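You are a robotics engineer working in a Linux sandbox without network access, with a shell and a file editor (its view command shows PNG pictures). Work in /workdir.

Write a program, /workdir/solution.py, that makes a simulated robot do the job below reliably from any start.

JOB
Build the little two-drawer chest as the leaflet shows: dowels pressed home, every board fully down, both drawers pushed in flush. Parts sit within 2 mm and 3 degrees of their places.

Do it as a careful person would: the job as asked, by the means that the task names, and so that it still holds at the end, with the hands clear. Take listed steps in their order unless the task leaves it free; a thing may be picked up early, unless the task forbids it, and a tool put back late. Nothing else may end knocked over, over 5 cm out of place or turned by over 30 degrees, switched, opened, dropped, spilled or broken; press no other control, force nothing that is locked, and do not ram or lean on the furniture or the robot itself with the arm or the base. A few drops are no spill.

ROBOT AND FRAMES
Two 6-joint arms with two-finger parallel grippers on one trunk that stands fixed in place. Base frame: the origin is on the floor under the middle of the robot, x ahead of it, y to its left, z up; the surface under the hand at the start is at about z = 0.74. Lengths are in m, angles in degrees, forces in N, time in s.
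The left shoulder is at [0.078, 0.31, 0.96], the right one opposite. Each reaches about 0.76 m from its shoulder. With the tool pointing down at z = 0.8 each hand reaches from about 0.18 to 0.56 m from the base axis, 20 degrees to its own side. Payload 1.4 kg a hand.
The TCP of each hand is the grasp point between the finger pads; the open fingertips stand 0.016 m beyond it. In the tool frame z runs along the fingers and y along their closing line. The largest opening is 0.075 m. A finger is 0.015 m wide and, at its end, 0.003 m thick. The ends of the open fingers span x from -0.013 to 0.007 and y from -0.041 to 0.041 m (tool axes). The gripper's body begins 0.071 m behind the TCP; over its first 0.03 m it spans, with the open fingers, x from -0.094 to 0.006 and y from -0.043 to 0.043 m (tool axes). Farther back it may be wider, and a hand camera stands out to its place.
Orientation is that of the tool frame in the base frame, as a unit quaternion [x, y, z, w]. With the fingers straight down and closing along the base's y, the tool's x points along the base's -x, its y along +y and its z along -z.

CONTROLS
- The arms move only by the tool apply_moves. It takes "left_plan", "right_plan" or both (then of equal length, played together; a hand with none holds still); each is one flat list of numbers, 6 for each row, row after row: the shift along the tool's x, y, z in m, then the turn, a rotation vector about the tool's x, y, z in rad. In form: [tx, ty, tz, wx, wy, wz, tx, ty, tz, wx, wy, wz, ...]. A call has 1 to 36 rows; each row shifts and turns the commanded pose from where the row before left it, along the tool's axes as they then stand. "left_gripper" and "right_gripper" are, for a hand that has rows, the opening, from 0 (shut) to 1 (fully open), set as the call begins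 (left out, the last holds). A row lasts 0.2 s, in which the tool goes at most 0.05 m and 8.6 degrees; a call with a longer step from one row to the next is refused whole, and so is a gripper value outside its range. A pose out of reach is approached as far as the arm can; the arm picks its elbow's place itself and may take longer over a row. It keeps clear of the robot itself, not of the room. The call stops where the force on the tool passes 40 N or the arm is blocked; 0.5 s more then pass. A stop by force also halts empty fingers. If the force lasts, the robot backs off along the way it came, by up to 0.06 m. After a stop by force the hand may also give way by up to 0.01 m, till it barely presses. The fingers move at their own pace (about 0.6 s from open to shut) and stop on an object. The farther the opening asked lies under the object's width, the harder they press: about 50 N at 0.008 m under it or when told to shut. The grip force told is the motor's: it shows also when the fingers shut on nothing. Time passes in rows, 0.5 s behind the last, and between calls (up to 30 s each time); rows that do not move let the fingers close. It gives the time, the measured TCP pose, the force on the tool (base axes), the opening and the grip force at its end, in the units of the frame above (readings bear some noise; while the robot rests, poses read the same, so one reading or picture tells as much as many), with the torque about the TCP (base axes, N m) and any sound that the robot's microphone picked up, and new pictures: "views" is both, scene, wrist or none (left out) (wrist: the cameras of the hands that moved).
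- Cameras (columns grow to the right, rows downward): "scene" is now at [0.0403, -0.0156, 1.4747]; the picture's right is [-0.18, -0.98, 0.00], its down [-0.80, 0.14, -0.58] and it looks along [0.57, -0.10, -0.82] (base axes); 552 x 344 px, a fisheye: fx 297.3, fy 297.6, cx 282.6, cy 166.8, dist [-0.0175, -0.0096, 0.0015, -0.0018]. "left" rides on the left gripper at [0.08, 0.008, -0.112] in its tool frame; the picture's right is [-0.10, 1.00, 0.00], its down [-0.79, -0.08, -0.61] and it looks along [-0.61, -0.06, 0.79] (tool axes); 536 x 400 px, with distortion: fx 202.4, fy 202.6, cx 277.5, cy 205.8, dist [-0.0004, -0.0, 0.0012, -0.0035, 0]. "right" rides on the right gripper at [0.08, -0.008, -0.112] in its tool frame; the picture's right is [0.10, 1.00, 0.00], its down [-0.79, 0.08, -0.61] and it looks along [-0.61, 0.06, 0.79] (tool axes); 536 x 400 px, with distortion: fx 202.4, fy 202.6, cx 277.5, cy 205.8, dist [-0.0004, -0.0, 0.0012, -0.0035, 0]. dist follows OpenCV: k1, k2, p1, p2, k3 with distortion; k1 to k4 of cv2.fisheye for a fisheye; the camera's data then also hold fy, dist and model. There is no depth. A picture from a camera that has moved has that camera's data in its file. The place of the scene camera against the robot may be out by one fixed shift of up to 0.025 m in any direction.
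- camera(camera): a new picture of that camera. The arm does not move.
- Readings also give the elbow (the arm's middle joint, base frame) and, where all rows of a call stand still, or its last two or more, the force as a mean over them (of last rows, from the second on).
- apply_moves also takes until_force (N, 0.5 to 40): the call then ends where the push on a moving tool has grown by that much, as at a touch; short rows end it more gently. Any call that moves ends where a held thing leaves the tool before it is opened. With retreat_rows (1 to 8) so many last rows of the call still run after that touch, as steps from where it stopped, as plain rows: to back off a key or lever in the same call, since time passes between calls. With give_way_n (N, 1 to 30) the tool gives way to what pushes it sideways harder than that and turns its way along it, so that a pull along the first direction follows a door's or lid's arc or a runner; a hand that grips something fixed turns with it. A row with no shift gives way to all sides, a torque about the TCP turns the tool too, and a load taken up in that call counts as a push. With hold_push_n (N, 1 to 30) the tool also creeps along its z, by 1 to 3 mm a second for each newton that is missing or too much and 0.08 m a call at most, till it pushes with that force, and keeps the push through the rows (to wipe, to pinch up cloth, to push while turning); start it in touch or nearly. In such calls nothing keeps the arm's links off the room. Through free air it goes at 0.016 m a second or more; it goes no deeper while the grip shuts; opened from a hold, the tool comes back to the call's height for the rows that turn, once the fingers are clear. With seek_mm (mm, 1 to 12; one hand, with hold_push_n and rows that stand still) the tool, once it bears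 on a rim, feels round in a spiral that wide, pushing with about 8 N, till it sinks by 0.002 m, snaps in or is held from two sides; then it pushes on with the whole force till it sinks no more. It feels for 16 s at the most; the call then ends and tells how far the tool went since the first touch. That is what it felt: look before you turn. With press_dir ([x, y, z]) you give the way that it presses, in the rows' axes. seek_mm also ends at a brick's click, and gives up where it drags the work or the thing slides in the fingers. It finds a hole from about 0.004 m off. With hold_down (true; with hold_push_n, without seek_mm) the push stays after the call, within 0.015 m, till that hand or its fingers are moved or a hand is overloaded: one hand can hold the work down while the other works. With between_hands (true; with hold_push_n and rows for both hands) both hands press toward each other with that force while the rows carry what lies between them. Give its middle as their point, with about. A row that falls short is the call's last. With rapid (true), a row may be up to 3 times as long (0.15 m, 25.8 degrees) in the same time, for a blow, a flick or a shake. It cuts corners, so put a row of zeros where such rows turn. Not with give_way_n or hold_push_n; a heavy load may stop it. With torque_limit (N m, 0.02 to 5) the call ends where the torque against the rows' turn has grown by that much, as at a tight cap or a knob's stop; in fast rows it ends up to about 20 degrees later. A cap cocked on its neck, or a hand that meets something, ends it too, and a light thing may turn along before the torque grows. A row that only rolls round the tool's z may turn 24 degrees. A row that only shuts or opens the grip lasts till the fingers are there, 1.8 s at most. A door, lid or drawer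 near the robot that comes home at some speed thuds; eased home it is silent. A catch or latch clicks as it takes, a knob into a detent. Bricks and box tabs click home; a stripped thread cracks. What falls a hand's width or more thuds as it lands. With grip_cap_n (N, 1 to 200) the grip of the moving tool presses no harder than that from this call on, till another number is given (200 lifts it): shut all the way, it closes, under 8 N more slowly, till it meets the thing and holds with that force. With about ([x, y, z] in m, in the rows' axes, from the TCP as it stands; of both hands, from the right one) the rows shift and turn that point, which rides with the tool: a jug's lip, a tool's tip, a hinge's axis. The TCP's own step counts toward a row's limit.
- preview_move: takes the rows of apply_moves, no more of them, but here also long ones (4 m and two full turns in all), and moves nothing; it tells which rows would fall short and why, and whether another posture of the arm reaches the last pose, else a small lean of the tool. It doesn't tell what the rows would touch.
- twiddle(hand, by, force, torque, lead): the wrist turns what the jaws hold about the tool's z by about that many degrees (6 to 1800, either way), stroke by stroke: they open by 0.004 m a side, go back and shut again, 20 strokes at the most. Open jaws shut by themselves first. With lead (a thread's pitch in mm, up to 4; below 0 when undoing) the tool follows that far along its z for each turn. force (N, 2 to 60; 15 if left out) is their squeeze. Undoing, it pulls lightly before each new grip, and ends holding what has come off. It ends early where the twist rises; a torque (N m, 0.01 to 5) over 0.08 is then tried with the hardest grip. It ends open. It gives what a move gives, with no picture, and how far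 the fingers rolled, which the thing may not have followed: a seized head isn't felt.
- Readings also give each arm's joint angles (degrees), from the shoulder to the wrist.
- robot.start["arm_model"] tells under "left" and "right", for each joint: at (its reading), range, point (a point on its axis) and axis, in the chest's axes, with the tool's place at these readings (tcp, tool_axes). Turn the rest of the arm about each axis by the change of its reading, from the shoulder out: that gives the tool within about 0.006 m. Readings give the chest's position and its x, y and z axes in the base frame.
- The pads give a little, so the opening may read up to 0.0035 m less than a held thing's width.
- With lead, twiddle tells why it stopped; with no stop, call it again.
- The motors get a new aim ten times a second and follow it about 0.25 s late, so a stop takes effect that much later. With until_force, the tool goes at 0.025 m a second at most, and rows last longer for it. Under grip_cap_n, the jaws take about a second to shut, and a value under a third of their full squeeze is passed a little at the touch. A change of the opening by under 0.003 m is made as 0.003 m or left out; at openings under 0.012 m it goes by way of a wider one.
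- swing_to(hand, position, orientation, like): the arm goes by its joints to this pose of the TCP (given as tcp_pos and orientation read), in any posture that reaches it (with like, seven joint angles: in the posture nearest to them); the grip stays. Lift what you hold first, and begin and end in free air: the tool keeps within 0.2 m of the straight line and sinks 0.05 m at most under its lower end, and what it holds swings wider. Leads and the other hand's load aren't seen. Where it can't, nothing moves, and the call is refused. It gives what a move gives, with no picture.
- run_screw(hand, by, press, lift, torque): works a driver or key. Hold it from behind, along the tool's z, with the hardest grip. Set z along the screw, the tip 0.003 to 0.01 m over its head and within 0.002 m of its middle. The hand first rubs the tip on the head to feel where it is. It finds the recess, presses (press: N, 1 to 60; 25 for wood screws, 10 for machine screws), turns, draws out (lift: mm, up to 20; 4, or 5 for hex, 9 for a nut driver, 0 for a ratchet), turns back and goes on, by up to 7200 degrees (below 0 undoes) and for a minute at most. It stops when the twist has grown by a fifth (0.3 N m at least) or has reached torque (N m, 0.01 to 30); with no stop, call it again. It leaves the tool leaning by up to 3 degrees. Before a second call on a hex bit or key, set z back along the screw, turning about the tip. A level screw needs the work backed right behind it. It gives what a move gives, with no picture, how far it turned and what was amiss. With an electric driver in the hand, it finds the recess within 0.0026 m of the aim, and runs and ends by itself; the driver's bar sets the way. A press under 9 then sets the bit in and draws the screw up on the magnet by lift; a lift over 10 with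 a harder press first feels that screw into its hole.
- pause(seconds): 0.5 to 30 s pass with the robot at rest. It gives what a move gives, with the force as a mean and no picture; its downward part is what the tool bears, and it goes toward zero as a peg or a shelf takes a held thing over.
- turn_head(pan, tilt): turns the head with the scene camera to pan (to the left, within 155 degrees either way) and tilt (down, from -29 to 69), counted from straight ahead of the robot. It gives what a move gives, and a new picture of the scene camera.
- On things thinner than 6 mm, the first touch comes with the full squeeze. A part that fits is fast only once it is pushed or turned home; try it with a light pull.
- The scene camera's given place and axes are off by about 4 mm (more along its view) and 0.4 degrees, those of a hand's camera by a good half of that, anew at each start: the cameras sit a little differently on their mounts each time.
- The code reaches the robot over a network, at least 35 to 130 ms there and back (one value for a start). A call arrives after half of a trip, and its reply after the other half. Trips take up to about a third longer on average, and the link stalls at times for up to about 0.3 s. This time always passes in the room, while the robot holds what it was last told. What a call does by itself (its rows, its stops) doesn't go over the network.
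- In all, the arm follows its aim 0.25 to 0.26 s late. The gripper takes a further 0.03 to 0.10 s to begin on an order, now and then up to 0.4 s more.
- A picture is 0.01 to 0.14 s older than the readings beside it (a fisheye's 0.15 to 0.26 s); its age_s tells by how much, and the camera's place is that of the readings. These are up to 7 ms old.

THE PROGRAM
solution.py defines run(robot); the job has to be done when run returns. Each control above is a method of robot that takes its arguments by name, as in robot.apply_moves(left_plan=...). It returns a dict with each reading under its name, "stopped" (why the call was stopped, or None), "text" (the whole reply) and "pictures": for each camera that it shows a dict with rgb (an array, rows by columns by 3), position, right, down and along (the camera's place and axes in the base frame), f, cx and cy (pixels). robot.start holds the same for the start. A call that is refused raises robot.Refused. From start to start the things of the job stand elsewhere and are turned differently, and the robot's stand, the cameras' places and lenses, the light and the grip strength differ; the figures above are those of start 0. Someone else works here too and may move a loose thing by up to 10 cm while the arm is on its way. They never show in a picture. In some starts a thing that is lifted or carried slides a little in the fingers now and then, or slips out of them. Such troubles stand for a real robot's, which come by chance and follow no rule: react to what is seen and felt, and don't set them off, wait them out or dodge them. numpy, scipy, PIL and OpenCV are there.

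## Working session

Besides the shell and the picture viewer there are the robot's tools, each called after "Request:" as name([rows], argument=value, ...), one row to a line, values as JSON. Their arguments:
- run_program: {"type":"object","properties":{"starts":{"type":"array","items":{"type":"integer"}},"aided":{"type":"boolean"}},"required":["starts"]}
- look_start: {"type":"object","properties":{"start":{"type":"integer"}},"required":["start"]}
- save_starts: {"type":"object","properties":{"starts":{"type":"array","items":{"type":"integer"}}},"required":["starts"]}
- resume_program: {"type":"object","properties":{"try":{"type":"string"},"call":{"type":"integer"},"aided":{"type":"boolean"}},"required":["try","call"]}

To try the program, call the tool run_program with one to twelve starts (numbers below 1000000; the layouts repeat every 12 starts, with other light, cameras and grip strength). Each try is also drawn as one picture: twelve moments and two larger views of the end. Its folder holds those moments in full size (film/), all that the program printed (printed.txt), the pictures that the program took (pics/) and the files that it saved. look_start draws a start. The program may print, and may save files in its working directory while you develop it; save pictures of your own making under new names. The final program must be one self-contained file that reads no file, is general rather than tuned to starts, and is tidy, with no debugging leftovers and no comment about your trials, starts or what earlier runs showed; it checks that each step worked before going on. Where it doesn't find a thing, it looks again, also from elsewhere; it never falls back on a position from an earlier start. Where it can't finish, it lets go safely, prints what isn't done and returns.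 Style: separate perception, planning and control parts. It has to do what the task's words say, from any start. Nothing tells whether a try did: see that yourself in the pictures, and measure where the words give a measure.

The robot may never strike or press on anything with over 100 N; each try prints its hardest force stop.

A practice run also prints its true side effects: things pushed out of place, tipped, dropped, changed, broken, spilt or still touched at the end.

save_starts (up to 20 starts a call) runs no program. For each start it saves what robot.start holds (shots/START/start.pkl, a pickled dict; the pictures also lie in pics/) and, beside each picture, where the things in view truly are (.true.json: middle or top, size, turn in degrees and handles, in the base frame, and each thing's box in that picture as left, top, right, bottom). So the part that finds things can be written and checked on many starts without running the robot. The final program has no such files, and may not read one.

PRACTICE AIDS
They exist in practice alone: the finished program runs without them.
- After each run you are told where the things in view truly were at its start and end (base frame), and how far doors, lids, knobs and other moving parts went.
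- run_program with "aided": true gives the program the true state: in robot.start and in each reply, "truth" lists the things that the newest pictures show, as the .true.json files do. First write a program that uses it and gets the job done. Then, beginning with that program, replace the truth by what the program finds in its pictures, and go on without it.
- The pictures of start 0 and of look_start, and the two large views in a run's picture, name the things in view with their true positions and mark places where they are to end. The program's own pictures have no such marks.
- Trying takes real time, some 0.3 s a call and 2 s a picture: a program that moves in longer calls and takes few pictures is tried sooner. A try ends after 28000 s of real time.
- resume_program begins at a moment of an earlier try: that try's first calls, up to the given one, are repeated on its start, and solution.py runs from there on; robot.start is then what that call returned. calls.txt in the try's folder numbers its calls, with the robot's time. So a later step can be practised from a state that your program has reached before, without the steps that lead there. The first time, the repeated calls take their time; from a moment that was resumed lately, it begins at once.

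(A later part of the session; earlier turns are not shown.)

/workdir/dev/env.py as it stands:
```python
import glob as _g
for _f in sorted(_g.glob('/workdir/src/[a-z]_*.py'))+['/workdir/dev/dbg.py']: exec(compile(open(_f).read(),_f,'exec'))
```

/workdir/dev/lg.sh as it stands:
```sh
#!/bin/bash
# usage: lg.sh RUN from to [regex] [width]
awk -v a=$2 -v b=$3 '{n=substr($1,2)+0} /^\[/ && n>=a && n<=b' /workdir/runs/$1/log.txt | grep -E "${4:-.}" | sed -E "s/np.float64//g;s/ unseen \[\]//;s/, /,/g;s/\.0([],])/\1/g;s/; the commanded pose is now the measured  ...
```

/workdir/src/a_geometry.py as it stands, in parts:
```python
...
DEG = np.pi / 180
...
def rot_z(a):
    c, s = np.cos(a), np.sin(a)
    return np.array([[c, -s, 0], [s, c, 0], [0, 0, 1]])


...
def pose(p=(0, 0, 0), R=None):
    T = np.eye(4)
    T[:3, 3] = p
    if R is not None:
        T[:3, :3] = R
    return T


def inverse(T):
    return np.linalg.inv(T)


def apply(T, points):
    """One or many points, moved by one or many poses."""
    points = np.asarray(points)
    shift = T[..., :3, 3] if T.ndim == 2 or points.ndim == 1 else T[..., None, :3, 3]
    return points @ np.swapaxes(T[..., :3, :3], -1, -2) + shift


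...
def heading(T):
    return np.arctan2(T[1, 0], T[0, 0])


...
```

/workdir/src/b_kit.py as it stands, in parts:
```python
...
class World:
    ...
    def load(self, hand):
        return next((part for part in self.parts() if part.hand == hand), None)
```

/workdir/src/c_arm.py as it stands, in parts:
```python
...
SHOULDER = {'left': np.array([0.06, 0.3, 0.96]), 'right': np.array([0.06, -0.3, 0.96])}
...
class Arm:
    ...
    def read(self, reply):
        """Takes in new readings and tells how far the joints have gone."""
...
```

View /workdir/runs/027_start83/film.png

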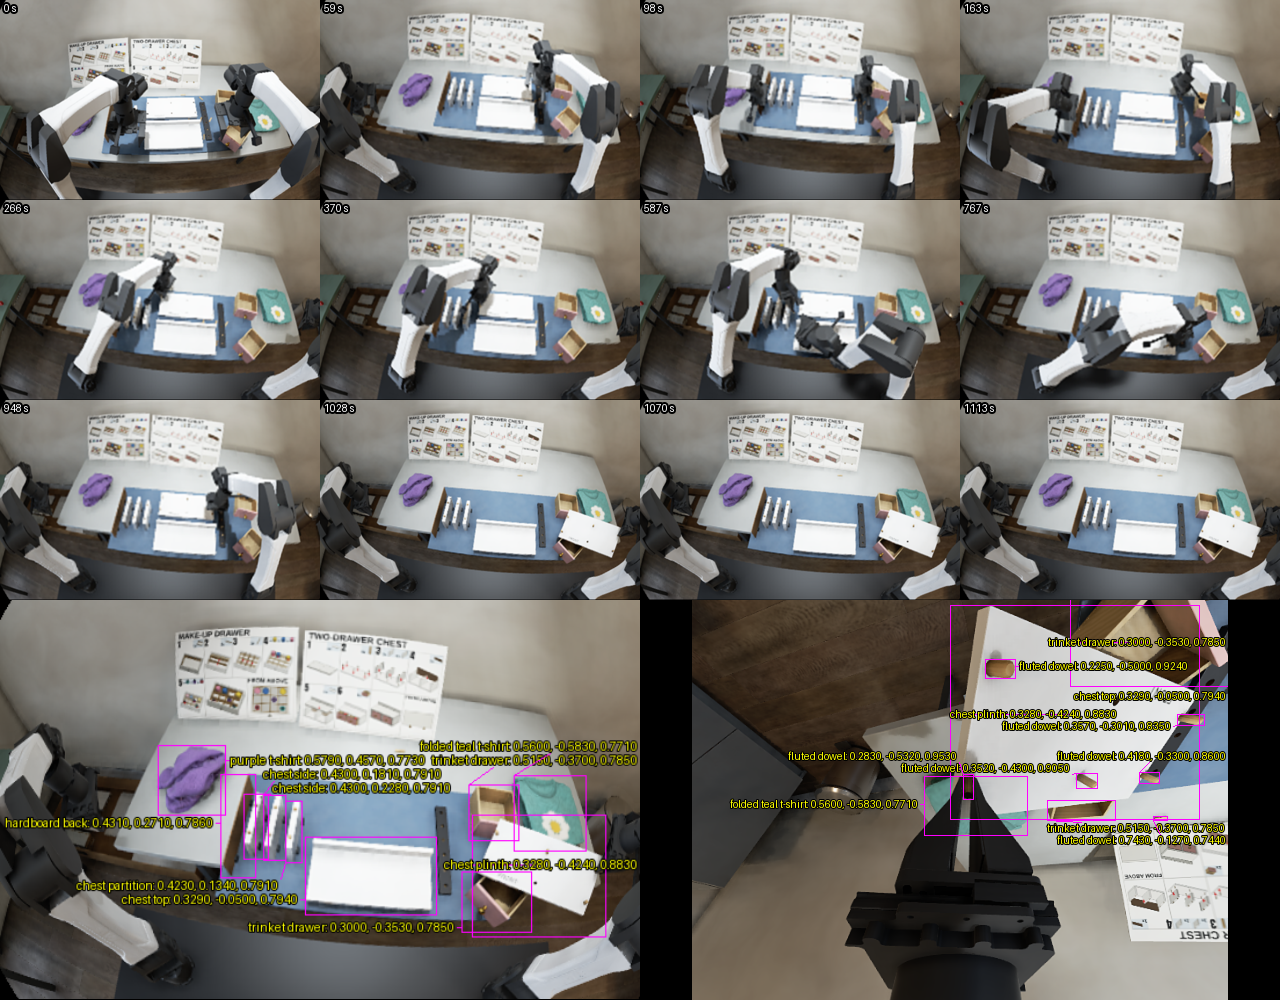

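```bash
cd /workdir; cat > dev/lay.py <<'E'
exec(open('dev/env.py').read())
import collections
S=collections.defaultdict(list)
for r in sorted(glob.glob('runs/*_start*')):
    k=int(r.split('start')[1])
    if not os.path.exists(r+'/log.pkl'): continue
    try: L=pickle.load(open(r+'/log.pkl','rb'))
    except Exception: continue
    ds=[];B=None;dr=[]
    for e in L[:34]:
        for t in e[2].get('truth',[]):
            if 'work board' in t['name'] and B is None: B=pose([t['centre'][0],t['centre'][1],0.749],rot_z((t['yaw']+90)*DEG))
            if 'dowel' in t['name'] and 'holder' not in t['name'] and all(np.linalg.norm(np.array(t['centre'])-d[0])>0.006 for d in ds): ds.append((np.array(t['centre']),t['yaw'],t['tilt']))
    if B is not None and ds: S[k%12].append((r,B,ds))
for k in sorted(S):
    for r,B,ds in sorted(S[k],key=lambda e:-len(e[2]))[:2]:
        print(k,r[5:],'board',B[:2,3].round(3),round(heading(B)/DEG),len(ds),sorted([(apply(inverse(B),d[0])*1e3).round().astype(int).tolist() for d in ds]),'far',[ (round(min(np.linalg.norm((d[0]-s)[:2]) for s in SHOULDER.values()),3),d[1]) for d in ds if min(np.linalg.norm((d[0]-s)[:2]) for s in SHOULDER.values())>0.58])
E
python3 dev/lay.py; cat src/c_arm.py
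```

```text
0 008_start0 board [0.535 0.015] 0 8 [[-75, -204, 4], [-42, -154, 4], [-25, -158, 4], [-16, -147, 4], [-1, -151, 4], [135, -201, 4], [174, -202, 4], [202, -141, -5]] far [(np.float64(0.659), 15.0), (np.float64(0.621), -4.0), (np.float64(0.699), 5.0)]
0 003_start0 board [0.535 0.015] 0 6 [[-75, -204, 4], [-25, -158, 4], [-1, -151, 4], [135, -201, 4], [174, -202, 4], [202, -141, -5]] far [(np.float64(0.659), 15.0), (np.float64(0.621), -4.0), (np.float64(0.699), 5.0)]
1 009_start1 board [0.5 0.1] 0 6 [[-123, -153, 4], [-115, -207, 4], [-55, -207, 4], [-13, -82, 4], [1, -35, 4], [198, -80, -5]] far [(np.float64(0.697), 135.0)]
1 010_start1 board [0.5 0.1] 0 6 [[-123, -153, 4], [-115, -207, 4], [-55, -207, 4], [-13, -82, 4], [1, -35, 4], [198, -80, -5]] far [(np.float64(0.697), 135.0)]
2 010_start2 board [0.5 0.2] 0 5 [[-63, -202, 4], [-20, -178, 18], [-12, -49, 4], [80, -147, 4], [192, -176, -5]] far [(np.float64(0.69), -9.0)]
3 009_start15 board [0.515 0.041] 0 6 [[-119, -154, 4], [-58, -220, 4], [-7, -209, 4], [0, -24, 4], [133, -180, 4], [176, -146, 4]] far [(np.float64(0.66), 167.0), (np.float64(0.61), 43.0)]
3 009_start3 board [0.515 0.041] 0 6 [[-119, -154, 4], [-58, -220, 4], [-7, -209, 4], [0, -24, 4], [133, -180, 4], [176, -146, 4]] far [(np.float64(0.66), 167.0), (np.float64(0.61), 43.0)]
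4 010_start4 board [0.499 0.196] 1 6 [[-105, -209, 4], [-66, -208, 4], [-28, -155, 4], [-11, -71, 4], [179, -251, 4], [201, -144, -5]] far [(np.float64(0.687), -166.0), (np.float64(0.67), -100.0)]
4 027_start76 board [0.499 0.196] 1 6 [[-105, -209, 4], [-66, -208, 4], [-28, -155, 4], [-11, -71, 4], [179, -251, 4], [201, -144, -5]] far [(np.float64(0.687), -166.0), (np.float64(0.67), -100.0)]
5 010_start5 board [0.512 0.157] -1 6 [[-101, -178, 18], [-21, -205, 4], [-13, -132, 4], [-13, -85, 4], [77, -201, 4], [179, -143, 4]] far [(np.float64(0.584), 76.0), (np.float64(0.691), 151.0)]
5 024_start53 board [0.512 0.157] -1 6 [[-101, -178, 18], [-21, -205, 4], [-13, -132, 4], [-13, -85, 4], [77, -201, 4], [179, -143, 4]] far [(np.float64(0.584), 76.0), (np.float64(0.691), 151.0)]
6 010_start6 board [ 0.503 -0.045] -2 6 [[-78, -152, 4], [-12, -107, 4], [-4, -21, 4], [39, -150, 4], [169, -57, 4], [187, -216, 1]] far [(np.float64(0.623), -33.0), (np.float64(0.64), -117.0)]
6 013_start6 board [ 0.503 -0.045] -2 6 [[-78, -152, 4], [-12, -107, 4], [-4, -21, 4], [39, -150, 4], [169, -57, 4], [187, -216, 1]] far [(np.float64(0.623), -33.0), (np.float64(0.64), -117.0)]
7 010_start7 board [0.486 0.167] 1 6 [[-95, -210, 4], [-73, -200, 4], [-53, -158, 4], [-5, -113, 4], [170, -176, 4], [191, -53, -5]] far [(np.float64(0.645), 14.0), (np.float64(0.667), -97.0)]
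8 010_start8 board [ 0.515 -0.01 ] -1 6 [[-82, -207, 4], [-9, -106, 4], [-3, -51, 4], [85, -152, 4], [116, -155, 4], [140, -216, 4]] far [(np.float64(0.583), 60.0), (np.float64(0.595), 146.0)]
8 025_start68 board [ 0.515 -0.01 ] -1 6 [[-82, -207, 4], [-9, -105, 4], [-3, -51, 4], [85, -152, 4], [116, -155, 4], [140, -215, 4]] far [(np.float64(0.583), 60.0), (np.float64(0.595), 147.0)]
9 010_start9 board [0.5 0.1] 0 6 [[-58, -148, 4], [-22, -149, 4], [-8, -118, 4], [22, -203, 4], [85, -156, 4], [197, -251, -5]] far [(np.float64(0.654), 45.0)]
10 014_start10 board [ 0.5  -0.05] 0 11 [[-84, -151, 4], [-60, -178, 18], [-53, -177, 88], [-13, -30, 4], [-2, -227, 4], [39, -128, 31], [44, -129, 43], [49, -128, 96], [57, -242, 4], [58, -125, 21], [207, -83, -5]] far [(np.float64(0.668), -21.0)]
10 015_start22 board [ 0.5  -0.05] 0 10 [[-84, -151, 4], [-60, -178, 18], [-58, -177, 82], [-13, -30, 4], [-2, -227, 4], [40, -83, 31], [45, -82, 41], [52, -79, 48], [57, -242, 4], [207, -83, -5]] far [(np.float64(0.668), -21.0)]
11 010_start11 board [ 0.55 -0.05] 0 6 [[-100, -155, 4], [0, -86, 4], [2, -206, 4], [6, -154, 4], [153, -179, 4], [193, -77, -5]] far [(np.float64(0.647), -54.0), (np.float64(0.705), 2.0)]
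11 020_start35 board [ 0.55 -0.05] 0 6 [[-100, -155, 4], [0, -86, 4], [2, -206, 4], [6, -154, 4], [153, -179, 4], [193, -77, -5]] far [(np.float64(0.647), -54.0), (np.float64(0.705), 2.0)]


# ======================================================================================
# The arms: kinematics in the robot's base frame, and the shape of a hand
# ======================================================================================

SHOULDER = {'left': np.array([0.06, 0.3, 0.96]), 'right': np.array([0.06, -0.3, 0.96])}
SHOULDER_OUT, UPPER_ARM, FOREARM, FOREARM_BEND, WRIST = 0.0191, 0.264, 0.2531, 0.2398, 0.0748
TOOL = np.array([0.0441, 0, 0.1654])
JOINT_LOW = np.array([-120, -60, 27, -81, -80, -110]) * DEG
JOINT_HIGH = np.array([120, 105, 165, 81, 80, 110]) * DEG
STIFFNESS = np.array([350, 350, 350, 20, 20, 20.0])
STICKING = np.array([0.06, 0.28, 0.1, 0.45, 0.4, 0.38]) * DEG
FULL_OPENING = 0.075
TIP = 0.016


def chain(q, hand):
    """The joints' places and axes, and the tool's pose."""
    R1 = rot_z(q[0])
    R2, R3, R4 = R1 @ rot_y(q[1]), R1 @ rot_y(q[1] + q[2] - FOREARM_BEND), R1 @ rot_y(q[1] + q[2] + q[3])
    R6 = R4 @ rot_x(q[4]) @ rot_z(q[5])
    shoulder = SHOULDER[hand] + SHOULDER_OUT * R1[:, 0]
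    elbow = shoulder + UPPER_ARM * R2[:, 2]
    wrist = elbow + FOREARM * R3[:, 2]
    hub = wrist + WRIST * R4[:, 2]
    places = np.array([SHOULDER[hand], shoulder, elbow, wrist, hub, hub])
    axes = np.array([R1[:, 2], R1[:, 1], R1[:, 1], R1[:, 1], R4[:, 0], R6[:, 2]])
    return places, axes, pose(hub + R6 @ TOOL, R6)


def forward(q, hand):
    return chain(q, hand)[2]


def jacobian(q, hand, point=(0, 0, 0)):
    """Shift and turn (base axes) of a point of the tool for a turn of each joint."""
    places, axes, tool = chain(q, hand)
    return np.vstack([np.cross(axes, apply(tool, point) - places).T, axes.T])


def backward(T, hand):
    """Joint angles for one or many tool poses; NaN beyond the arm's length."""
    R = T[..., :3, :3]
    hub = T[..., :3, 3] - R @ TOOL - SHOULDER[hand]
    q0 = np.arctan2(hub[..., 1], hub[..., 0])
    c, s = np.cos(q0)[..., None], np.sin(q0)[..., None]
    ahead, aside = c * R[..., 0, :] + s * R[..., 1, :], c * R[..., 1, :] - s * R[..., 0, :]
    pitch = np.arctan2(ahead[..., 2], R[..., 2, 2]) % (2 * np.pi)
    out = np.hypot(hub[..., 0], hub[..., 1]) - SHOULDER_OUT - WRIST * np.sin(pitch)
    up = hub[..., 2] - WRIST * np.cos(pitch)
    cosine = (out ** 2 + up ** 2 - UPPER_ARM ** 2 - FOREARM ** 2) / (2 * UPPER_ARM * FOREARM)
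    bend = np.where(np.abs(cosine) < 1, np.arccos(np.clip(cosine, -1, 1)), np.nan)
    q1 = np.arctan2(out, up) - np.arctan2(FOREARM * np.sin(bend), UPPER_ARM + FOREARM * np.cos(bend))
    q2 = bend + FOREARM_BEND
    return np.stack([q0, q1, q2, pitch - q1 - q2, -np.arcsin(np.clip(aside[..., 2], -1, 1)),
                     np.arctan2(aside[..., 0], aside[..., 1])], axis=-1)


def read_joints(reply, hand):
    """Joint angles that agree best with the rounded readings of joints, elbow and tool."""
    angles = reply[hand + '_joint angles']
    side = -1 if hand == 'left' else 1
    q = np.array([side * angles[0], angles[1], angles[3], angles[4], side * (angles[5] - 90), side * angles[6]]) * DEG
    places, axes, tool = chain(q, hand)
    elbow = np.cross(axes, places[2] - places).T * [1, 1, 0, 0, 0, 0]
    turn = Rotation.from_quat(reply[hand + '_orientation']).as_matrix() @ tool[:3, :3].T
    J = np.vstack([np.eye(6), jacobian(q, hand), elbow[:2]])
    gap = np.r_[np.zeros(6), reply[hand + '_tcp_pos'] - tool[:3, 3], rotvec(turn), (reply[hand + '_elbow'] - places[2])[:2]]
    weight = 1 / np.r_[[0.04 * DEG] * 6, [0.06 * MM] * 3, [0.05 * DEG] * 3, [0.12 * MM] * 2]
    return q + np.linalg.lstsq(J * weight[:, None], gap * weight, rcond=None)[0]


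def joint_room(q):
    """How far the nearest joint is from its limit; negative if beyond it or out of reach."""
    return np.nan_to_num(np.minimum(q - JOINT_LOW, JOINT_HIGH - q), nan=-1.0).min(axis=-1)


def skeleton(q, hand):
    """Points along an arm's two long links, and then along its wrist and hand."""
    places, _, tool = chain(q, hand)
    joints = np.vstack([places[1:5], apply(tool, [[-0.044, 0, -0.04]])])
    return np.vstack([np.linspace(joints[:-1], joints[1:], 6, axis=1).reshape(-1, 3), apply(tool, [[0.07, 0, -0.125]])])


def elbow_room(one, another):
    """How much more room than they need the long links of two skeletons leave for the other arm."""
    gaps = np.linalg.norm(one[:, None] - another, axis=2)
    return min(gaps[:12].min(), gaps[:, :12].min()) - 0.125


def tool_axes(azimuth, tilt, roll=0.0):
    """Fingers down, tilted forward toward the azimuth with the camera underneath, then rolled."""
    return rot_z(azimuth) @ rot_y(-tilt) @ np.diag([-1.0, 1, -1]) @ rot_z(roll)


# Along a finger, in millimetres: z in the tool frame, x of its back edge, its thickness.
FINGER = np.array([(16, -6, 3), (12, -10, 3.7), (8, -13.5, 4.5), (0, -20.5, 6.2), (-10, -30, 9.5), (-20, -41, 12.5),
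                   (-32, -58, 16), (-42, -80, 19), (-54, -94, 23), (-68, -94, 25)])
FINGER_FRONT = 6
HAND_BOXES = [(-94, 7, -44, 44, -101, -68, BLACK), (-76, -12, -32, 32, -200, -101, BLACK),
              (-12, 70, -10, 10, -134, -122, BLACK), (66, 100, -22, 22, -138, -114, BLACK), (72, 92, -22, 22, -114, -104, BLACK)]


def hand_boxes(width):
    """Boxes round a hand that is open this wide."""
    half = width / MM / 2
    boxes = list(HAND_BOXES)
    for (z1, front, thin), (z0, back, thick) in zip(FINGER[:-1], FINGER[1:]):
        outer, edge = half + (thin + thick) / 2, (front + back) / 2
        boxes += [(edge, FINGER_FRONT, low, high, z0, z1, BLACK) for low, high in ((half, outer), (-outer, -half))]
    return boxes


def make_hand(hand, width, at):
    part = Part(hand + ' hand', hand_boxes(width), at=at, edges=False)
    part.hand = hand
    return part


def make_fingertips(width, at):
    """The ends of both fingers, as their camera sees them."""
    half = width / MM / 2 + 0.4
    corners = np.array([(x, half + y, z) for z, back, thick in ((16, -5.5, 2.75), (2, -18.5, 5.5))
                        for x in (back, 5.2) for y in (0, thick)])
    return Part('fingertips', rounds=[(corners * [1, side, 1], BLACK) for side in (1, -1)], at=at)


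class Arm:
    """One arm: its readings, its command, the side of its gears' play, and the sag of its joints."""

    def __init__(self, hand, reply):
        self.hand = hand
        self.q = self.command = read_joints(reply, hand)
        self.command_known = True
        self.sense, self.sag = np.zeros(6), np.zeros(6)
        self.read(reply)

    def read(self, reply):
        """Takes in new readings and tells how far the joints have gone."""
        before, self.q = self.q, read_joints(reply, self.hand)
        moved = self.q - before
        self.sense = np.clip(self.sense + moved / (0.12 * DEG) * (np.abs(moved) > 0.07 * DEG), -1, 1)
        lead = self.command - self.q
        self.sag = np.clip(self.sag, lead - 1.3 * STICKING, lead + 1.3 * STICKING)
        self.width = reply[self.hand + '_width']
        self.gripping = self.width > 0.001 and reply[self.hand + '_grasp_force'] > 5
        return np.linalg.norm(moved)
```

```bash
cd /workdir; for r in $(ls runs | grep -E '^0(1[0-9]|2)'); do n=$(grep -c '== nudge' runs/$r/log.txt 2>/dev/null); [ "${n:-0}" -gt 0 ] && { echo "## $r"; dev/lg.sh $r 0 9999 '== nudge|== pick \[(2|3)[0-9][0-9]' 120 | head -8; }; done; echo; dev/lg.sh 027_start72 0 9999 '==|press|TROUBLE' 170 | head -90
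```

```text
## 024_start53
315 == nudge [-84,-102.1,45.6] [-84.2,-103,44] left -0.3 known 4 empty 4
326 == nudge [-71.9,-84.8,43.8] [-87.5,-85,44] left -7.5 known 6 empty 4
349 == nudge [-98.9,-71.9,43.2] [-7.5,-84.6,4] right -3.4 known 4 empty 4
507 == nudge [-87.5,-80,44] [-88.6,-80,44] left -1.2 known 4 empty 4
719 == nudge [-108.5,-57.6,43.6] [-95.1,-55.2,44] left -0.6 known 5 empty 4
740 == nudge [-95.5,-55.3,44] [-95.1,-55.2,44] left -0.8 known 5 empty 4
783 == nudge [-104.5,-45.7,42.6] [-89.2,-45,44] left -11.9 known 6 empty 4
788 == nudge [-89.3,-45.5,43.9] [-89.2,-45,44] left -0.9 known 5 empty 4
## 027_start72
423 == nudge [302.6,-137.9,-4.5] [43,-128,21] right -12.0 known 3 empty 3
426 == pick [302.5,-137.8,-4.1] [303,-139,-5] right -2.5 True known 3 empty 3
429 == pick [302.1,-138.5,-4] [303,-139,-5] right -2.1 True known 3 empty 3
431 == pick [301.5,-139.6,-3.7] [303,-139,-5] right -2.5 True known 3 empty 3
439 == pick [300.9,-140.2,-2.8] [43,-128,21] right -2.2 True known 3 empty 3
445 == pick [299.4,-140.2,-2.2] [43,-128,21] right -1.7 True known 3 empty 3
460 == pick [298.8,-140,-1.9] [43,-128,21] right -1.7 True known 3 empty 3
463 == pick [297.9,-140.1,-1.5] [303,-139,-5] right -1.9 True known 3 empty 3
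## 027_start73
419 == nudge [276.5,-81.1,-3.8] [280,-80,-5] right -1.7 known 1 empty 1
431 == nudge [280,-71.4,-3.8] [282,-70,-5] right -2.0 known 1 empty 1
443 == nudge [280.7,-65.9,-3.9] [285,-61,-5] right -2.2 known 1 empty 1
459 == nudge [281.8,-57.3,-3.6] [285,-56,-5] right -2.5 known 1 empty 1
474 == nudge [283.5,-50.1,-3.8] [287,-50,-5] right -2.8 known 1 empty 1
488 == nudge [291,-37.1,-4.6] [295,-36,-5] right -4.2 known 1 empty 1
505 == nudge [289.9,-33.8,-4.4] [295,-36,-5] right -4.2 known 1 empty 1
## 027_start76
403 == nudge [273.4,-148.5,-3.9] [276.5,-146.8,-5] right -3.8 known 1 empty 1
411 == nudge [273.5,-148.9,-1.8] [276.5,-146.8,-5] right -3.7 known 1 empty 1
433 == nudge [268.2,-144.8,-3.6] [270.5,-144.7,-5] right -3.4 known 1 empty 1
446 == pick [259.8,-123.5,-3.9] [259.9,-122.6,-5] left -3.3 True known 1 empty 1
453 == nudge [256,-123.3,-3.4] [259.9,-122.6,-5] right -3.4 known 1 empty 1
475 == pick [245.1,-103.2,-3.5] [249.3,-102.4,-5] left -2.5 True known 1 empty 1

52 == slid [418,13.8] [424.3,12.4] ([433,13,749],[0,0,0])
70 == pick [138.6,-201.5,4.5] [139,-201,4] right -0.6 False known 6 empty 6
88 TROUBLE the right fingers have missed their hold
88 == recover
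92 == pick [173.3,-201.2,4.2] [173,-202,4] right -1.4 True known 5 empty 6
109 == lay_out ('right',[-2.8,0,13.6],[-0.98,-0,-0.22],24.0)
116 == pick [-130.6,-93.7,44.1] [-130,-93,44] left -0.2 False known 6 empty 6
136 == hand_over ('left',[9,-0.2,14.1],[1,-0,-0.08],12.0)
159 == insert ('right',[-0.1,0,17.1],[0.22,0,0.98],14.0) (-42,-127.5)
169 press r (22,) True [1,1,6] [43.1,-127.1,21.7] [([43.7,-126.8,20.2],[57.4,-170.1,-0.1])]
169 == drive ('right',[-0.4,-0.2,17.6],[0.21,-0.01,0.98],13.5) (-42,-127.5)
174 == join dowel ([-41.3,-127.3,21.1],[0.1,0.1,0]) ([44,-127,21],255,178) ([84.7,-0.1,0.2],[-0,-0.2,-0]) ([86,0,8],0,0)
174 == pick [121.8,-205.7,4.5] [123,-200,4] right -0.9 True known 5 empty 5
192 == lay_out ('right',[-9.4,0,11.2],[-1,-0,-0.04],17.5)
199 == pick [-131.9,-88.1,44.6] [-131,-84,44] left -0.2 False known 5 empty 5
202 == pick [0.2,-147.3,4.4] [0,-147,4] right -2.2 True known 5 empty 5
216 == lay_out ('right',[3.3,-0,13.1],[0.91,0,-0.42],18.0)
223 == pick [-131.2,-57.5,44.1] [-133,-57,44] right -0.2 False known 5 empty 5
238 == hand_over ('right',[10.2,0.5,12.6],[0.99,0.01,-0.13],10.5)
257 == insert ('left',[-2.5,0.1,17.1],[0.18,0.01,0.98],14.0) (-42,127.5)
267 press l (22,) True [0,-1,5] [41,129.7,20.5] [([43.3,128.1,19.7],[-57.6,-170.4,0.3])]
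267 == drive ('left',[-2.6,0.2,17.3],[0.17,0.01,0.99],13.5) (-42,127.5)
272 == join dowel ([-42.2,127.8,20.9],[-0.1,0,-0]) ([43,128,21],6,179) ([84.8,0.1,0.5],[-0.2,0.1,-0]) ([85,0,8],0,0)
272 == pick [-132.7,-84.3,44.7] [-70,-123,44] left -0.2 False known 4 empty 4
274 == pick [-69.9,-122.5,45.3] [-70,-123,44] left -0.7 False known 4 empty 4
294 == hand_over ('left',[10.3,0.1,9.5],[0.94,-0,-0.34],10.5)
317 == hand_over ('right',[0.4,-0.1,19.7],[0.22,-0,0.98],11.0)
340 == insert ('left',[-0.1,-0,17.4],[0.17,-0,0.99],13.5) (30,127.5)
348 press l (22,) True [-2,-1,4] [113.3,128.5,22.7] [([113.6,128.5,21.6],[57.9,170.4,-0.1])]
348 == drive ('left',[0,0.1,17],[0.18,0,0.98],14.0) (30,127.5)
353 == join dowel ([30.2,127.3,21.2],[-0,0.1,-0]) ([115,128,21],247,179) ([84.6,0.7,0.7],[-0.2,-0.1,0.1]) ([84,0,8],0,0)
353 == move_aside drawer ([-134.3,-279.1,0.4],[0,-0.1,0.3])
353 == take drawer ([-134.3,-279.1,0.4],[0,-0.1,0.3]) ([-85,-280,36],0,0) right -1.1 [52.5,-52.6,59.1] [ 0.47  0.   -0.88]
362 == set_down drawer ([-188.7,200.9,0],[0,0,45.3])
369 TROUBLE row 4 (right hand): the force on the tool passed its limit at 44 N (the readings are from after the stop)
369 == recover
374 == pick [-75.4,-201.1,4.1] [-26,-156,4] right -2.1 True known 3 empty 3
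377 == move_aside top ([-100.9,-0.1,25.7],[0.1,-0.1,0.2])
377 == take top ([-100.9,-0.1,25.7],[0.1,-0.1,0.2]) ([-100,0,45],0,0) left -0.2 [61.5,3.3,35.7] [ 0.   -0.21 -0.98]
390 == set_down top ([-130,0,25],[0,0,-12])
399 == pick [-26,-155,4.4] [-26,-156,4] right -1.2 True known 3 empty 3
403 == pick [-26,-155,4.4] [-26,-156,4] right -0.8 True known 3 empty 3
405 == pick [-75.4,-201.1,4.1] [-76,-201,4] right -1.9 True known 3 empty 3
409 == pick [-26,-155,4.4] [-26,-156,4] right -0.9 True known 3 empty 3
413 == pick [-75.4,-201.1,4.1] [-76,-201,4] right -2.3 True known 3 empty 3
417 == pick [-26,-155,4.4] [-26,-156,4] right -0.7 True known 3 empty 3
420 == pick [-75.4,-201.1,4.1] [-76,-201,4] right -1.9 True known 3 empty 3
423 == nudge [302.6,-137.9,-4.5] [43,-128,21] right -12.0 known 3 empty 3
426 == pick [302.5,-137.8,-4.1] [303,-139,-5] right -2.5 True known 3 empty 3
429 == pick [302.1,-138.5,-4] [303,-139,-5] right -2.1 True known 3 empty 3
431 == pick [301.5,-139.6,-3.7] [303,-139,-5] right -2.5 True known 3 empty 3
433 == pick [-26,-155,4.4] [-26,-156,4] right -0.9 True known 3 empty 3
436 == pick [-75.4,-201.1,4.1] [-76,-201,4] right -1.9 True known 3 empty 3
439 == pick [300.9,-140.2,-2.8] [43,-128,21] right -2.2 True known 3 empty 3
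442 == pick [-26,-155,4.4] [-26,-156,4] right -1.0 True known 3 empty 3
445 == pick [299.4,-140.2,-2.2] [43,-128,21] right -1.7 True known 3 empty 3
448 == pick [-75.4,-201.1,4.1] [-26,-156,4] right -2.0 True known 3 empty 3
451 == pick [-26,-155,4.4] [-26,-156,4] right -0.8 True known 3 empty 3
454 == pick [-75.4,-201.1,4.1] [-76,-201,4] right -1.9 True known 3 empty 3
457 == pick [-26,-155,4.4] [-26,-156,4] right -0.8 True known 3 empty 3
460 == pick [298.8,-140,-1.9] [43,-128,21] right -1.7 True known 3 empty 3
463 == pick [297.9,-140.1,-1.5] [303,-139,-5] right -1.9 True known 3 empty 3
465 == pick [-75.4,-201.1,4.1] [-26,-156,4] right -1.8 True known 3 empty 3
468 == pick [-26,-155,4.4] [-26,-156,4] right -0.8 True known 3 empty 3
471 == pick [-75.4,-201.1,4.1] [-76,-201,4] right -1.9 True known 3 empty 3
474 == pick [298.2,-140.4,-1.1] [43,-128,21] right -1.9 True known 3 empty 3
477 == pick [-26,-155,4.4] [-26,-156,4] right -0.7 True known 3 empty 3
480 == pick [-75.4,-201.1,4.1] [-76,-201,4] right -1.9 True known 3 empty 3
484 == pick [-26,-155,4.4] [-26,-156,4] right -1.2 True known 3 empty 3
487 == pick [297.9,-140.1,-1] [43,-128,21] right -3.0 True known 3 empty 3
490 == pick [-75.4,-201.1,4.1] [-26,-156,4] right -2.2 True known 3 empty 3
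493 == pick [-26,-155,4.4] [-26,-156,4] right -0.7 True known 3 empty 3
497 == nudge [297.9,-140.2,-1] [43,-128,21] right -6.6 known 3 empty 3
501 == pick [-75.4,-201.1,4.1] [-26,-156,4] right -1.9 True known 3 empty 3
504 == pick [-26,-155,4.4] [-26,-156,4] right -1.1 True known 3 empty 3
507 == nudge [302.3,-140.7,-2.7] [43,-128,21] right -7.0 known 3 empty 3
510 == pick [-75.4,-201.1,4.1] [-26,-156,4] right -2.4 True known 3 empty 3
513 == pick [-26,-155,4.4] [-26,-156,4] right -1.1 True known 3 empty 3
516 == pick [302.5,-140.9,-2.9] [43,-128,21] right -2.1 True known 3 empty 3
519 == pick [-75.4,-201.1,4.1] [-26,-156,4] right -2.0 True known 3 empty 3
522 == pick [-26,-155,4.4] [-26,-156,4] right -0.8 True known 3 empty 3
525 == nudge [301.6,-140.6,-2.4] [43,-128,21] right -6.8 known 3 empty 3
529 == pick [-75.4,-201.1,4.1] [-26,-156,4] right -2.1 True known 3 empty 3
532 == pick [302.5,-140.8,-2.7] [43,-128,21] right -2.3 True known 3 empty 3
535 == pick [-26,-155,4.4] [-26,-156,4] right -0.9 True known 3 empty 3
538 == pick [-75.4,-201.1,4.1] [-76,-201,4] right -2.0 True known 3 empty 3
541 == pick [-26,-155,4.4] [-26,-156,4] right -0.9 True known 3 empty 3
545 == nudge [301.3,-140.6,-2.5] [43,-128,21] right -7.2 known 3 empty 3
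548 == pick [-75.4,-201.1,4.1] [-26,-156,4] right -2.0 True known 3 empty 3
551 == pick [302.7,-140.7,-2.8] [43,-128,21] right -2.4 True known 3 empty 3
```

```bash
cd /workdir; dev/lg.sh 027_start72 350 378 '.' 220; cat dev/cr.py; python3 dev/cr.py 027_start72 3 0.8 353 356 361 366 368 375
```

```text
351 fingers l 20.0 19.5 tip [113.2,128,23.6]
353 look l [(198,221)]
353 == join dowel ([30.2,127.3,21.2],[-0,0.1,-0]) ([115,128,21],247,179) ([84.6,0.7,0.7],[-0.2,-0.1,0.1]) ([84,0,8],0,0)
353 == move_aside drawer ([-134.3,-279.1,0.4],[0,-0.1,0.3])
353 == take drawer ([-134.3,-279.1,0.4],[0,-0.1,0.3]) ([-85,-280,36],0,0) right -1.1 [52.5,-52.6,59.1] [ 0.47  0.   -0.88]
355 look r [(184,205)]
356 settle r [0.8,-0.1,-1.6]
357 look r [(156,190)]
358 settle r [0.4,-0.1,-0.9]
359 look r [(129,160)]
360 fingers r 0.0 4.7 tip [-73.1,-332.6,44.6]
362 look r [(109,147)] ('held',(101,68),[74.4,52.9,26],[-0.47,0.01,-0.88])
362 == set_down drawer ([-188.7,200.9,0],[0,0,45.3])
366 look r [(186,273)] unseen [('drawer',(105,30))] ('held',(105,30),[74.4,52.9,26],[-0.47,0.01,-0.88])
369   ! {'stopped': 'row 4 (right hand): the force on the tool passed its limit at 44 N (the readings are from after the stop)'}
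369 TROUBLE row 4 (right hand): the force on the tool passed its limit at 44 N (the readings are from after the stop)
369 == recover
374 == pick [-75.4,-201.1,4.1] [-26,-156,4] right -2.1 True known 3 empty 3
377 look r [(162,234)] unseen [('drawer',(96,32))] ('held',(96,32),[74.4,52.9,26],[-0.47,0.01,-0.88])
377 == move_aside top ([-100.9,-0.1,25.7],[0.1,-0.1,0.2])
377 == take top ([-100.9,-0.1,25.7],[0.1,-0.1,0.2]) ([-100,0,45],0,0) left -0.2 [61.5,3.3,35.7] [ 0.   -0.21 -0.98]
import sys,cv2,numpy as np
# usage: cr.py run cols scale name[:x,y,w,h]... : montage of overlays
run,cols,sc=sys.argv[1],int(sys.argv[2]),float(sys.argv[3]); ims=[]
import glob
for a in sys.argv[4:]:
    n,*c=a.split(':'); f=glob.glob(f'/workdir/runs/{run}/ov/{int(n.rstrip("lr")):04d}_{n[-1] if n[-1] in "lr" else "?"}.jpg')[0]; im=cv2.imread(f)
    if c: x,y,w,h=map(int,c[0].split(',')); im=im[y:y+h,x:x+w]
    im=cv2.resize(im,None,fx=sc,fy=sc,interpolation=cv2.INTER_AREA); cv2.putText(im,n,(5,im.shape[0]-6),0,0.5,(0,255,255),1); ims.append(im)
H=max(i.shape[0] for i in ims);W=max(i.shape[1] for i in ims)
ims=[cv2.copyMakeBorder(i,0,H-i.shape[0],0,W-i.shape[1],0) for i in ims]
while len(ims)%cols: ims.append(np.zeros_like(ims[0]))
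cv2.imwrite('/tmp/a.png',np.vstack([np.hstack(ims[r:r+cols]) for r in range(0,len(ims),cols)]))Traceback (most recent call last):
  File "/workdir/dev/cr.py", line 6, in <module>
    n,*c=a.split(':'); f=glob.glob(f'/workdir/runs/{run}/ov/{int(n.rstrip("lr")):04d}_{n[-1] if n[-1] in "lr" else "?"}.jpg')[0]; im=cv2.imread(f)
                         ~~~~~~~~~~~~~~~~~~~~~~~~~~~~~~~~~~~~~~~~~~~~~~~~~~~~~~~~~~~~~~~~~~~~~~~~~~~~~~~~~~~~~~~~~~~~~~~~~~~~^^^
IndexError: list index out of range
```

```bash
cd /workdir; python3 dev/cr.py 027_start72 2 0.65 359 362 366 377
```

```text
(no output)
```

View /tmp/a.png

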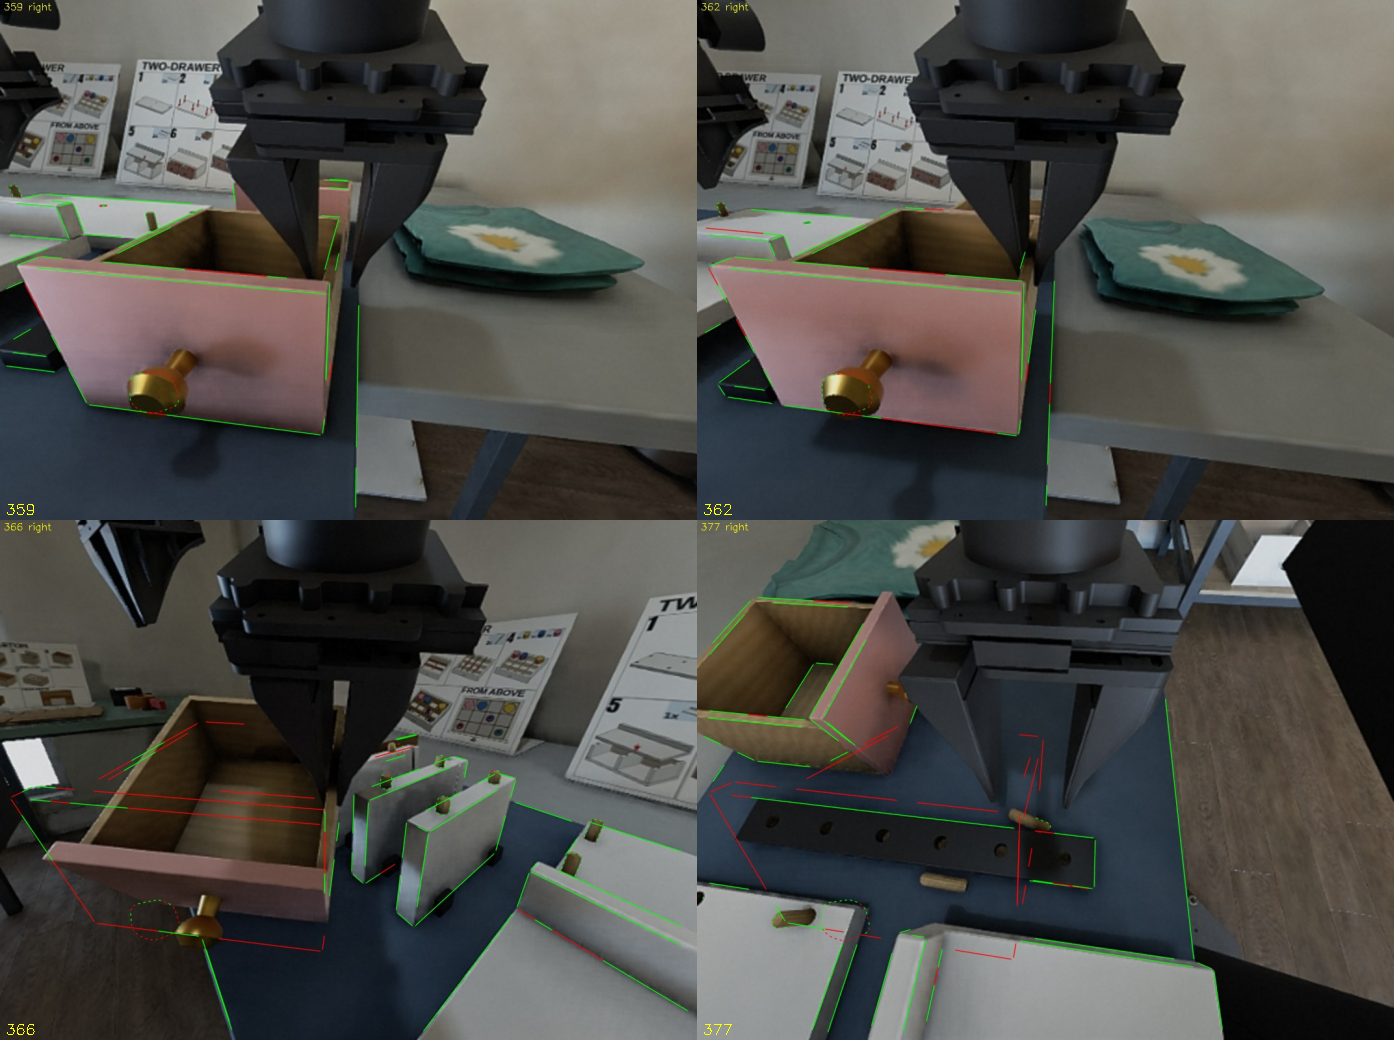

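```bash
cd /workdir; cat dev/jt.py; python3 - <<'E'
exec(open('dev/env.py').read())
L=pickle.load(open('runs/027_start72/log.pkl','rb'))
for i in range(359,378):
    n,k,r=L[i]
    print(i,n,[(a,len(b)//6) for a,b in k.items() if 'plan' in a],k.get('right_gripper'),np.round(r['right_tcp_pos'],3),r['right_wrist_force'],r['right_ft_torque'],r['right_width'],r['right_grasp_force'],r.get('heard'),[(t['centre'],t['yaw'],t['tilt']) for t in r.get('truth',[]) if 'drawer' in t['name']])
E
```

```text
# usage: jt.py RUN hand from to : commanded and measured joint steps
exec(open('dev/env.py').read())
run,h,a,b=sys.argv[1],sys.argv[2],int(sys.argv[3]),int(sys.argv[4])
L=pickle.load(open(f'runs/{run}/log.pkl','rb')); C=None; last=None
for i,(name,k,r) in enumerate(L[:b+1]):
    if h+'_tcp_pos' not in r: continue
    q=read_joints(r,h)
    if C is None: C=forward(q,h)
    c0=backward(C,h)
    if name=='swing_to' and k['hand']==h: C=pose(k['position'],Rotation.from_quat(k['orientation']).as_matrix())
    for row in np.reshape(k.get(h+'_plan',[]),(-1,6)): C=C@step_pose(row)
    c=backward(C,h)
    if i>=a and last is not None and (h+'_plan' in k or name=='swing_to'):
        f=lambda v:' '.join(f'{x:5.2f}' for x in v/DEG)
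        print(i,len(k.get(h+'_plan',[]))//6,'dc',f(c-c0),'| dq',f(q-last),'| lead',f(c-q),'F',np.round(r[h+'_wrist_force']).astype(int), (q/DEG).round() if i==a else '')
    last=q
359 apply_moves [('right_plan', 1)] None [ 0.352 -0.321  0.816] [-0.2, 0.8, 1.9] [-0.02, 0.02, -0.03] 0.0207 0.0 None [([0.349, -0.267, 0.785], -90.0, 0), ([0.52, -0.267, 0.785], -90.0, 0)]
360 apply_moves [('right_plan', 1)] 0.0 [ 0.352 -0.321  0.816] [0.6, 0.1, 3.0] [0.05, 0.2, -0.02] 0.0047 49.9 None [([0.349, -0.266, 0.786], -90.0, 0), ([0.52, -0.267, 0.785], -90.0, 0)]
361 apply_moves [('right_plan', 6)] None [ 0.351 -0.321  0.844] [1.0, -0.6, -3.1] [-0.07, -0.02, -0.03] 0.0047 50.2 None [([0.347, -0.266, 0.812], -90.0, 0), ([0.52, -0.267, 0.785], -90.0, 0)]
362 apply_moves [('right_plan', 1)] None [ 0.351 -0.322  0.844] [-0.6, 0.4, -3.6] [-0.02, -0.1, -0.02] 0.0047 50.1 None [([0.347, -0.267, 0.812], -90.0, 0), ([0.52, -0.267, 0.785], -90.0, 0)]
363 apply_moves [('left_plan', 24)] None [ 0.352 -0.321  0.844] [-0.1, 0.7, -1.6] [-0.1, 0.0, -0.02] 0.0047 49.6 None [([0.348, -0.267, 0.813], -90.0, 0), ([0.52, -0.267, 0.785], -90.0, 0)]
364 apply_moves [('right_plan', 36)] None [0.352 0.225 0.935] [-3.0, -6.9, -2.8] [0.02, -0.05, 0.01] 0.0047 50.1 None [([0.321, 0.246, 0.896], -49.0, 5), ([0.52, -0.267, 0.785], -90.0, 0)]
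365 apply_moves [('right_plan', 12)] None [0.32  0.246 0.868] [-5.0, -2.8, 8.8] [0.44, -0.27, 0.17] 0.0047 50.2 None [([0.292, 0.269, 0.831], -43.0, 29), ([0.52, -0.267, 0.785], -90.0, 0)]
366 apply_moves [('right_plan', 1)] None [0.321 0.245 0.867] [-4.3, -3.3, 8.1] [0.4, -0.21, 0.17] 0.0047 50.1 None [([0.292, 0.268, 0.829], -43.0, 30), ([0.52, -0.267, 0.785], -90.0, 0)]
367 apply_moves [('right_plan', 8)] None [0.316 0.238 0.841] [-6.1, -6.9, 26.5] [0.04, 0.17, 0.18] 0.0047 50.0 None [([0.294, 0.266, 0.811], -43.0, 43), ([0.52, -0.267, 0.785], -90.0, 0)]
368 apply_moves [('right_plan', 5)] None [0.315 0.237 0.835] [-8.0, -4.7, 34.2] [0.01, 0.18, 0.23] 0.0047 50.1 None [([0.294, 0.267, 0.811], -43.0, 43), ([0.52, -0.267, 0.785], -90.0, 0)]
369 apply_moves [('right_plan', 5)] None [0.316 0.241 0.848] [-4.2, -6.1, 13.0] [0.32, -0.24, 0.09] 0.0047 49.3 None [([0.294, 0.267, 0.811], -44.0, 43), ([0.52, -0.267, 0.785], -90.0, 0)]
370 apply_moves [('left_plan', 2)] None [0.316 0.242 0.848] [-5.0, -7.7, 12.5] [0.26, -0.21, 0.09] 0.0047 50.4 None [([0.294, 0.267, 0.811], -44.0, 43), ([0.52, -0.267, 0.785], -90.0, 0)]
371 apply_moves [('left_plan', 8)] None [0.316 0.242 0.848] [-4.6, -6.9, 13.2] [0.22, -0.24, 0.13] 0.0047 49.7 None [([0.294, 0.268, 0.811], -44.0, 43), ([0.52, -0.267, 0.785], -90.0, 0)]
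372 swing_to [] None [0.316 0.242 0.851] [-3.2, -5.7, 0.4] [0.14, -0.18, 0.01] 0.0047 50.0 None [([0.294, 0.267, 0.811], -44.0, 43), ([0.52, -0.267, 0.785], -90.0, 0)]
373 apply_moves [('right_plan', 2)] None [0.316 0.242 0.851] [1.3, 2.6, 1.3] [0.08, -0.14, 0.01] 0.0047 49.5 None [([0.294, 0.267, 0.811], -44.0, 43), ([0.52, -0.267, 0.785], -90.0, 0)]
374 apply_moves [('right_plan', 8)] None [0.309 0.232 0.881] [0.5, 2.8, -2.9] [0.0, -0.02, -0.01] 0.0047 50.1 None [([0.289, 0.256, 0.839], -44.0, 42), ([0.52, -0.267, 0.785], -90.0, 0)]
375 apply_moves [('right_plan', 36)] 0.501467312682448 [ 0.392 -0.17   0.85 ] [3.9, 0.8, -0.7] [-0.02, -0.05, -0.01] 0.0374 0.0 None [([0.287, 0.277, 0.809], -21.0, 42), ([0.52, -0.267, 0.785], -90.0, 0)]
376 apply_moves [('right_plan', 15)] 0.501467312682448 [ 0.354 -0.193  0.807] [-0.4, -0.4, 1.2] [-0.02, -0.01, 0.0] 0.0374 0.1 None [([0.287, 0.277, 0.809], -21.0, 42), ([0.52, -0.267, 0.785], -90.0, 0)]
377 apply_moves [('right_plan', 1)] None [ 0.354 -0.193  0.807] [-0.4, 1.0, 2.1] [-0.01, 0.0, 0.02] 0.0374 0.0 None [([0.287, 0.277, 0.809], -21.0, 42), ([0.52, -0.267, 0.785], -90.0, 0)]
```

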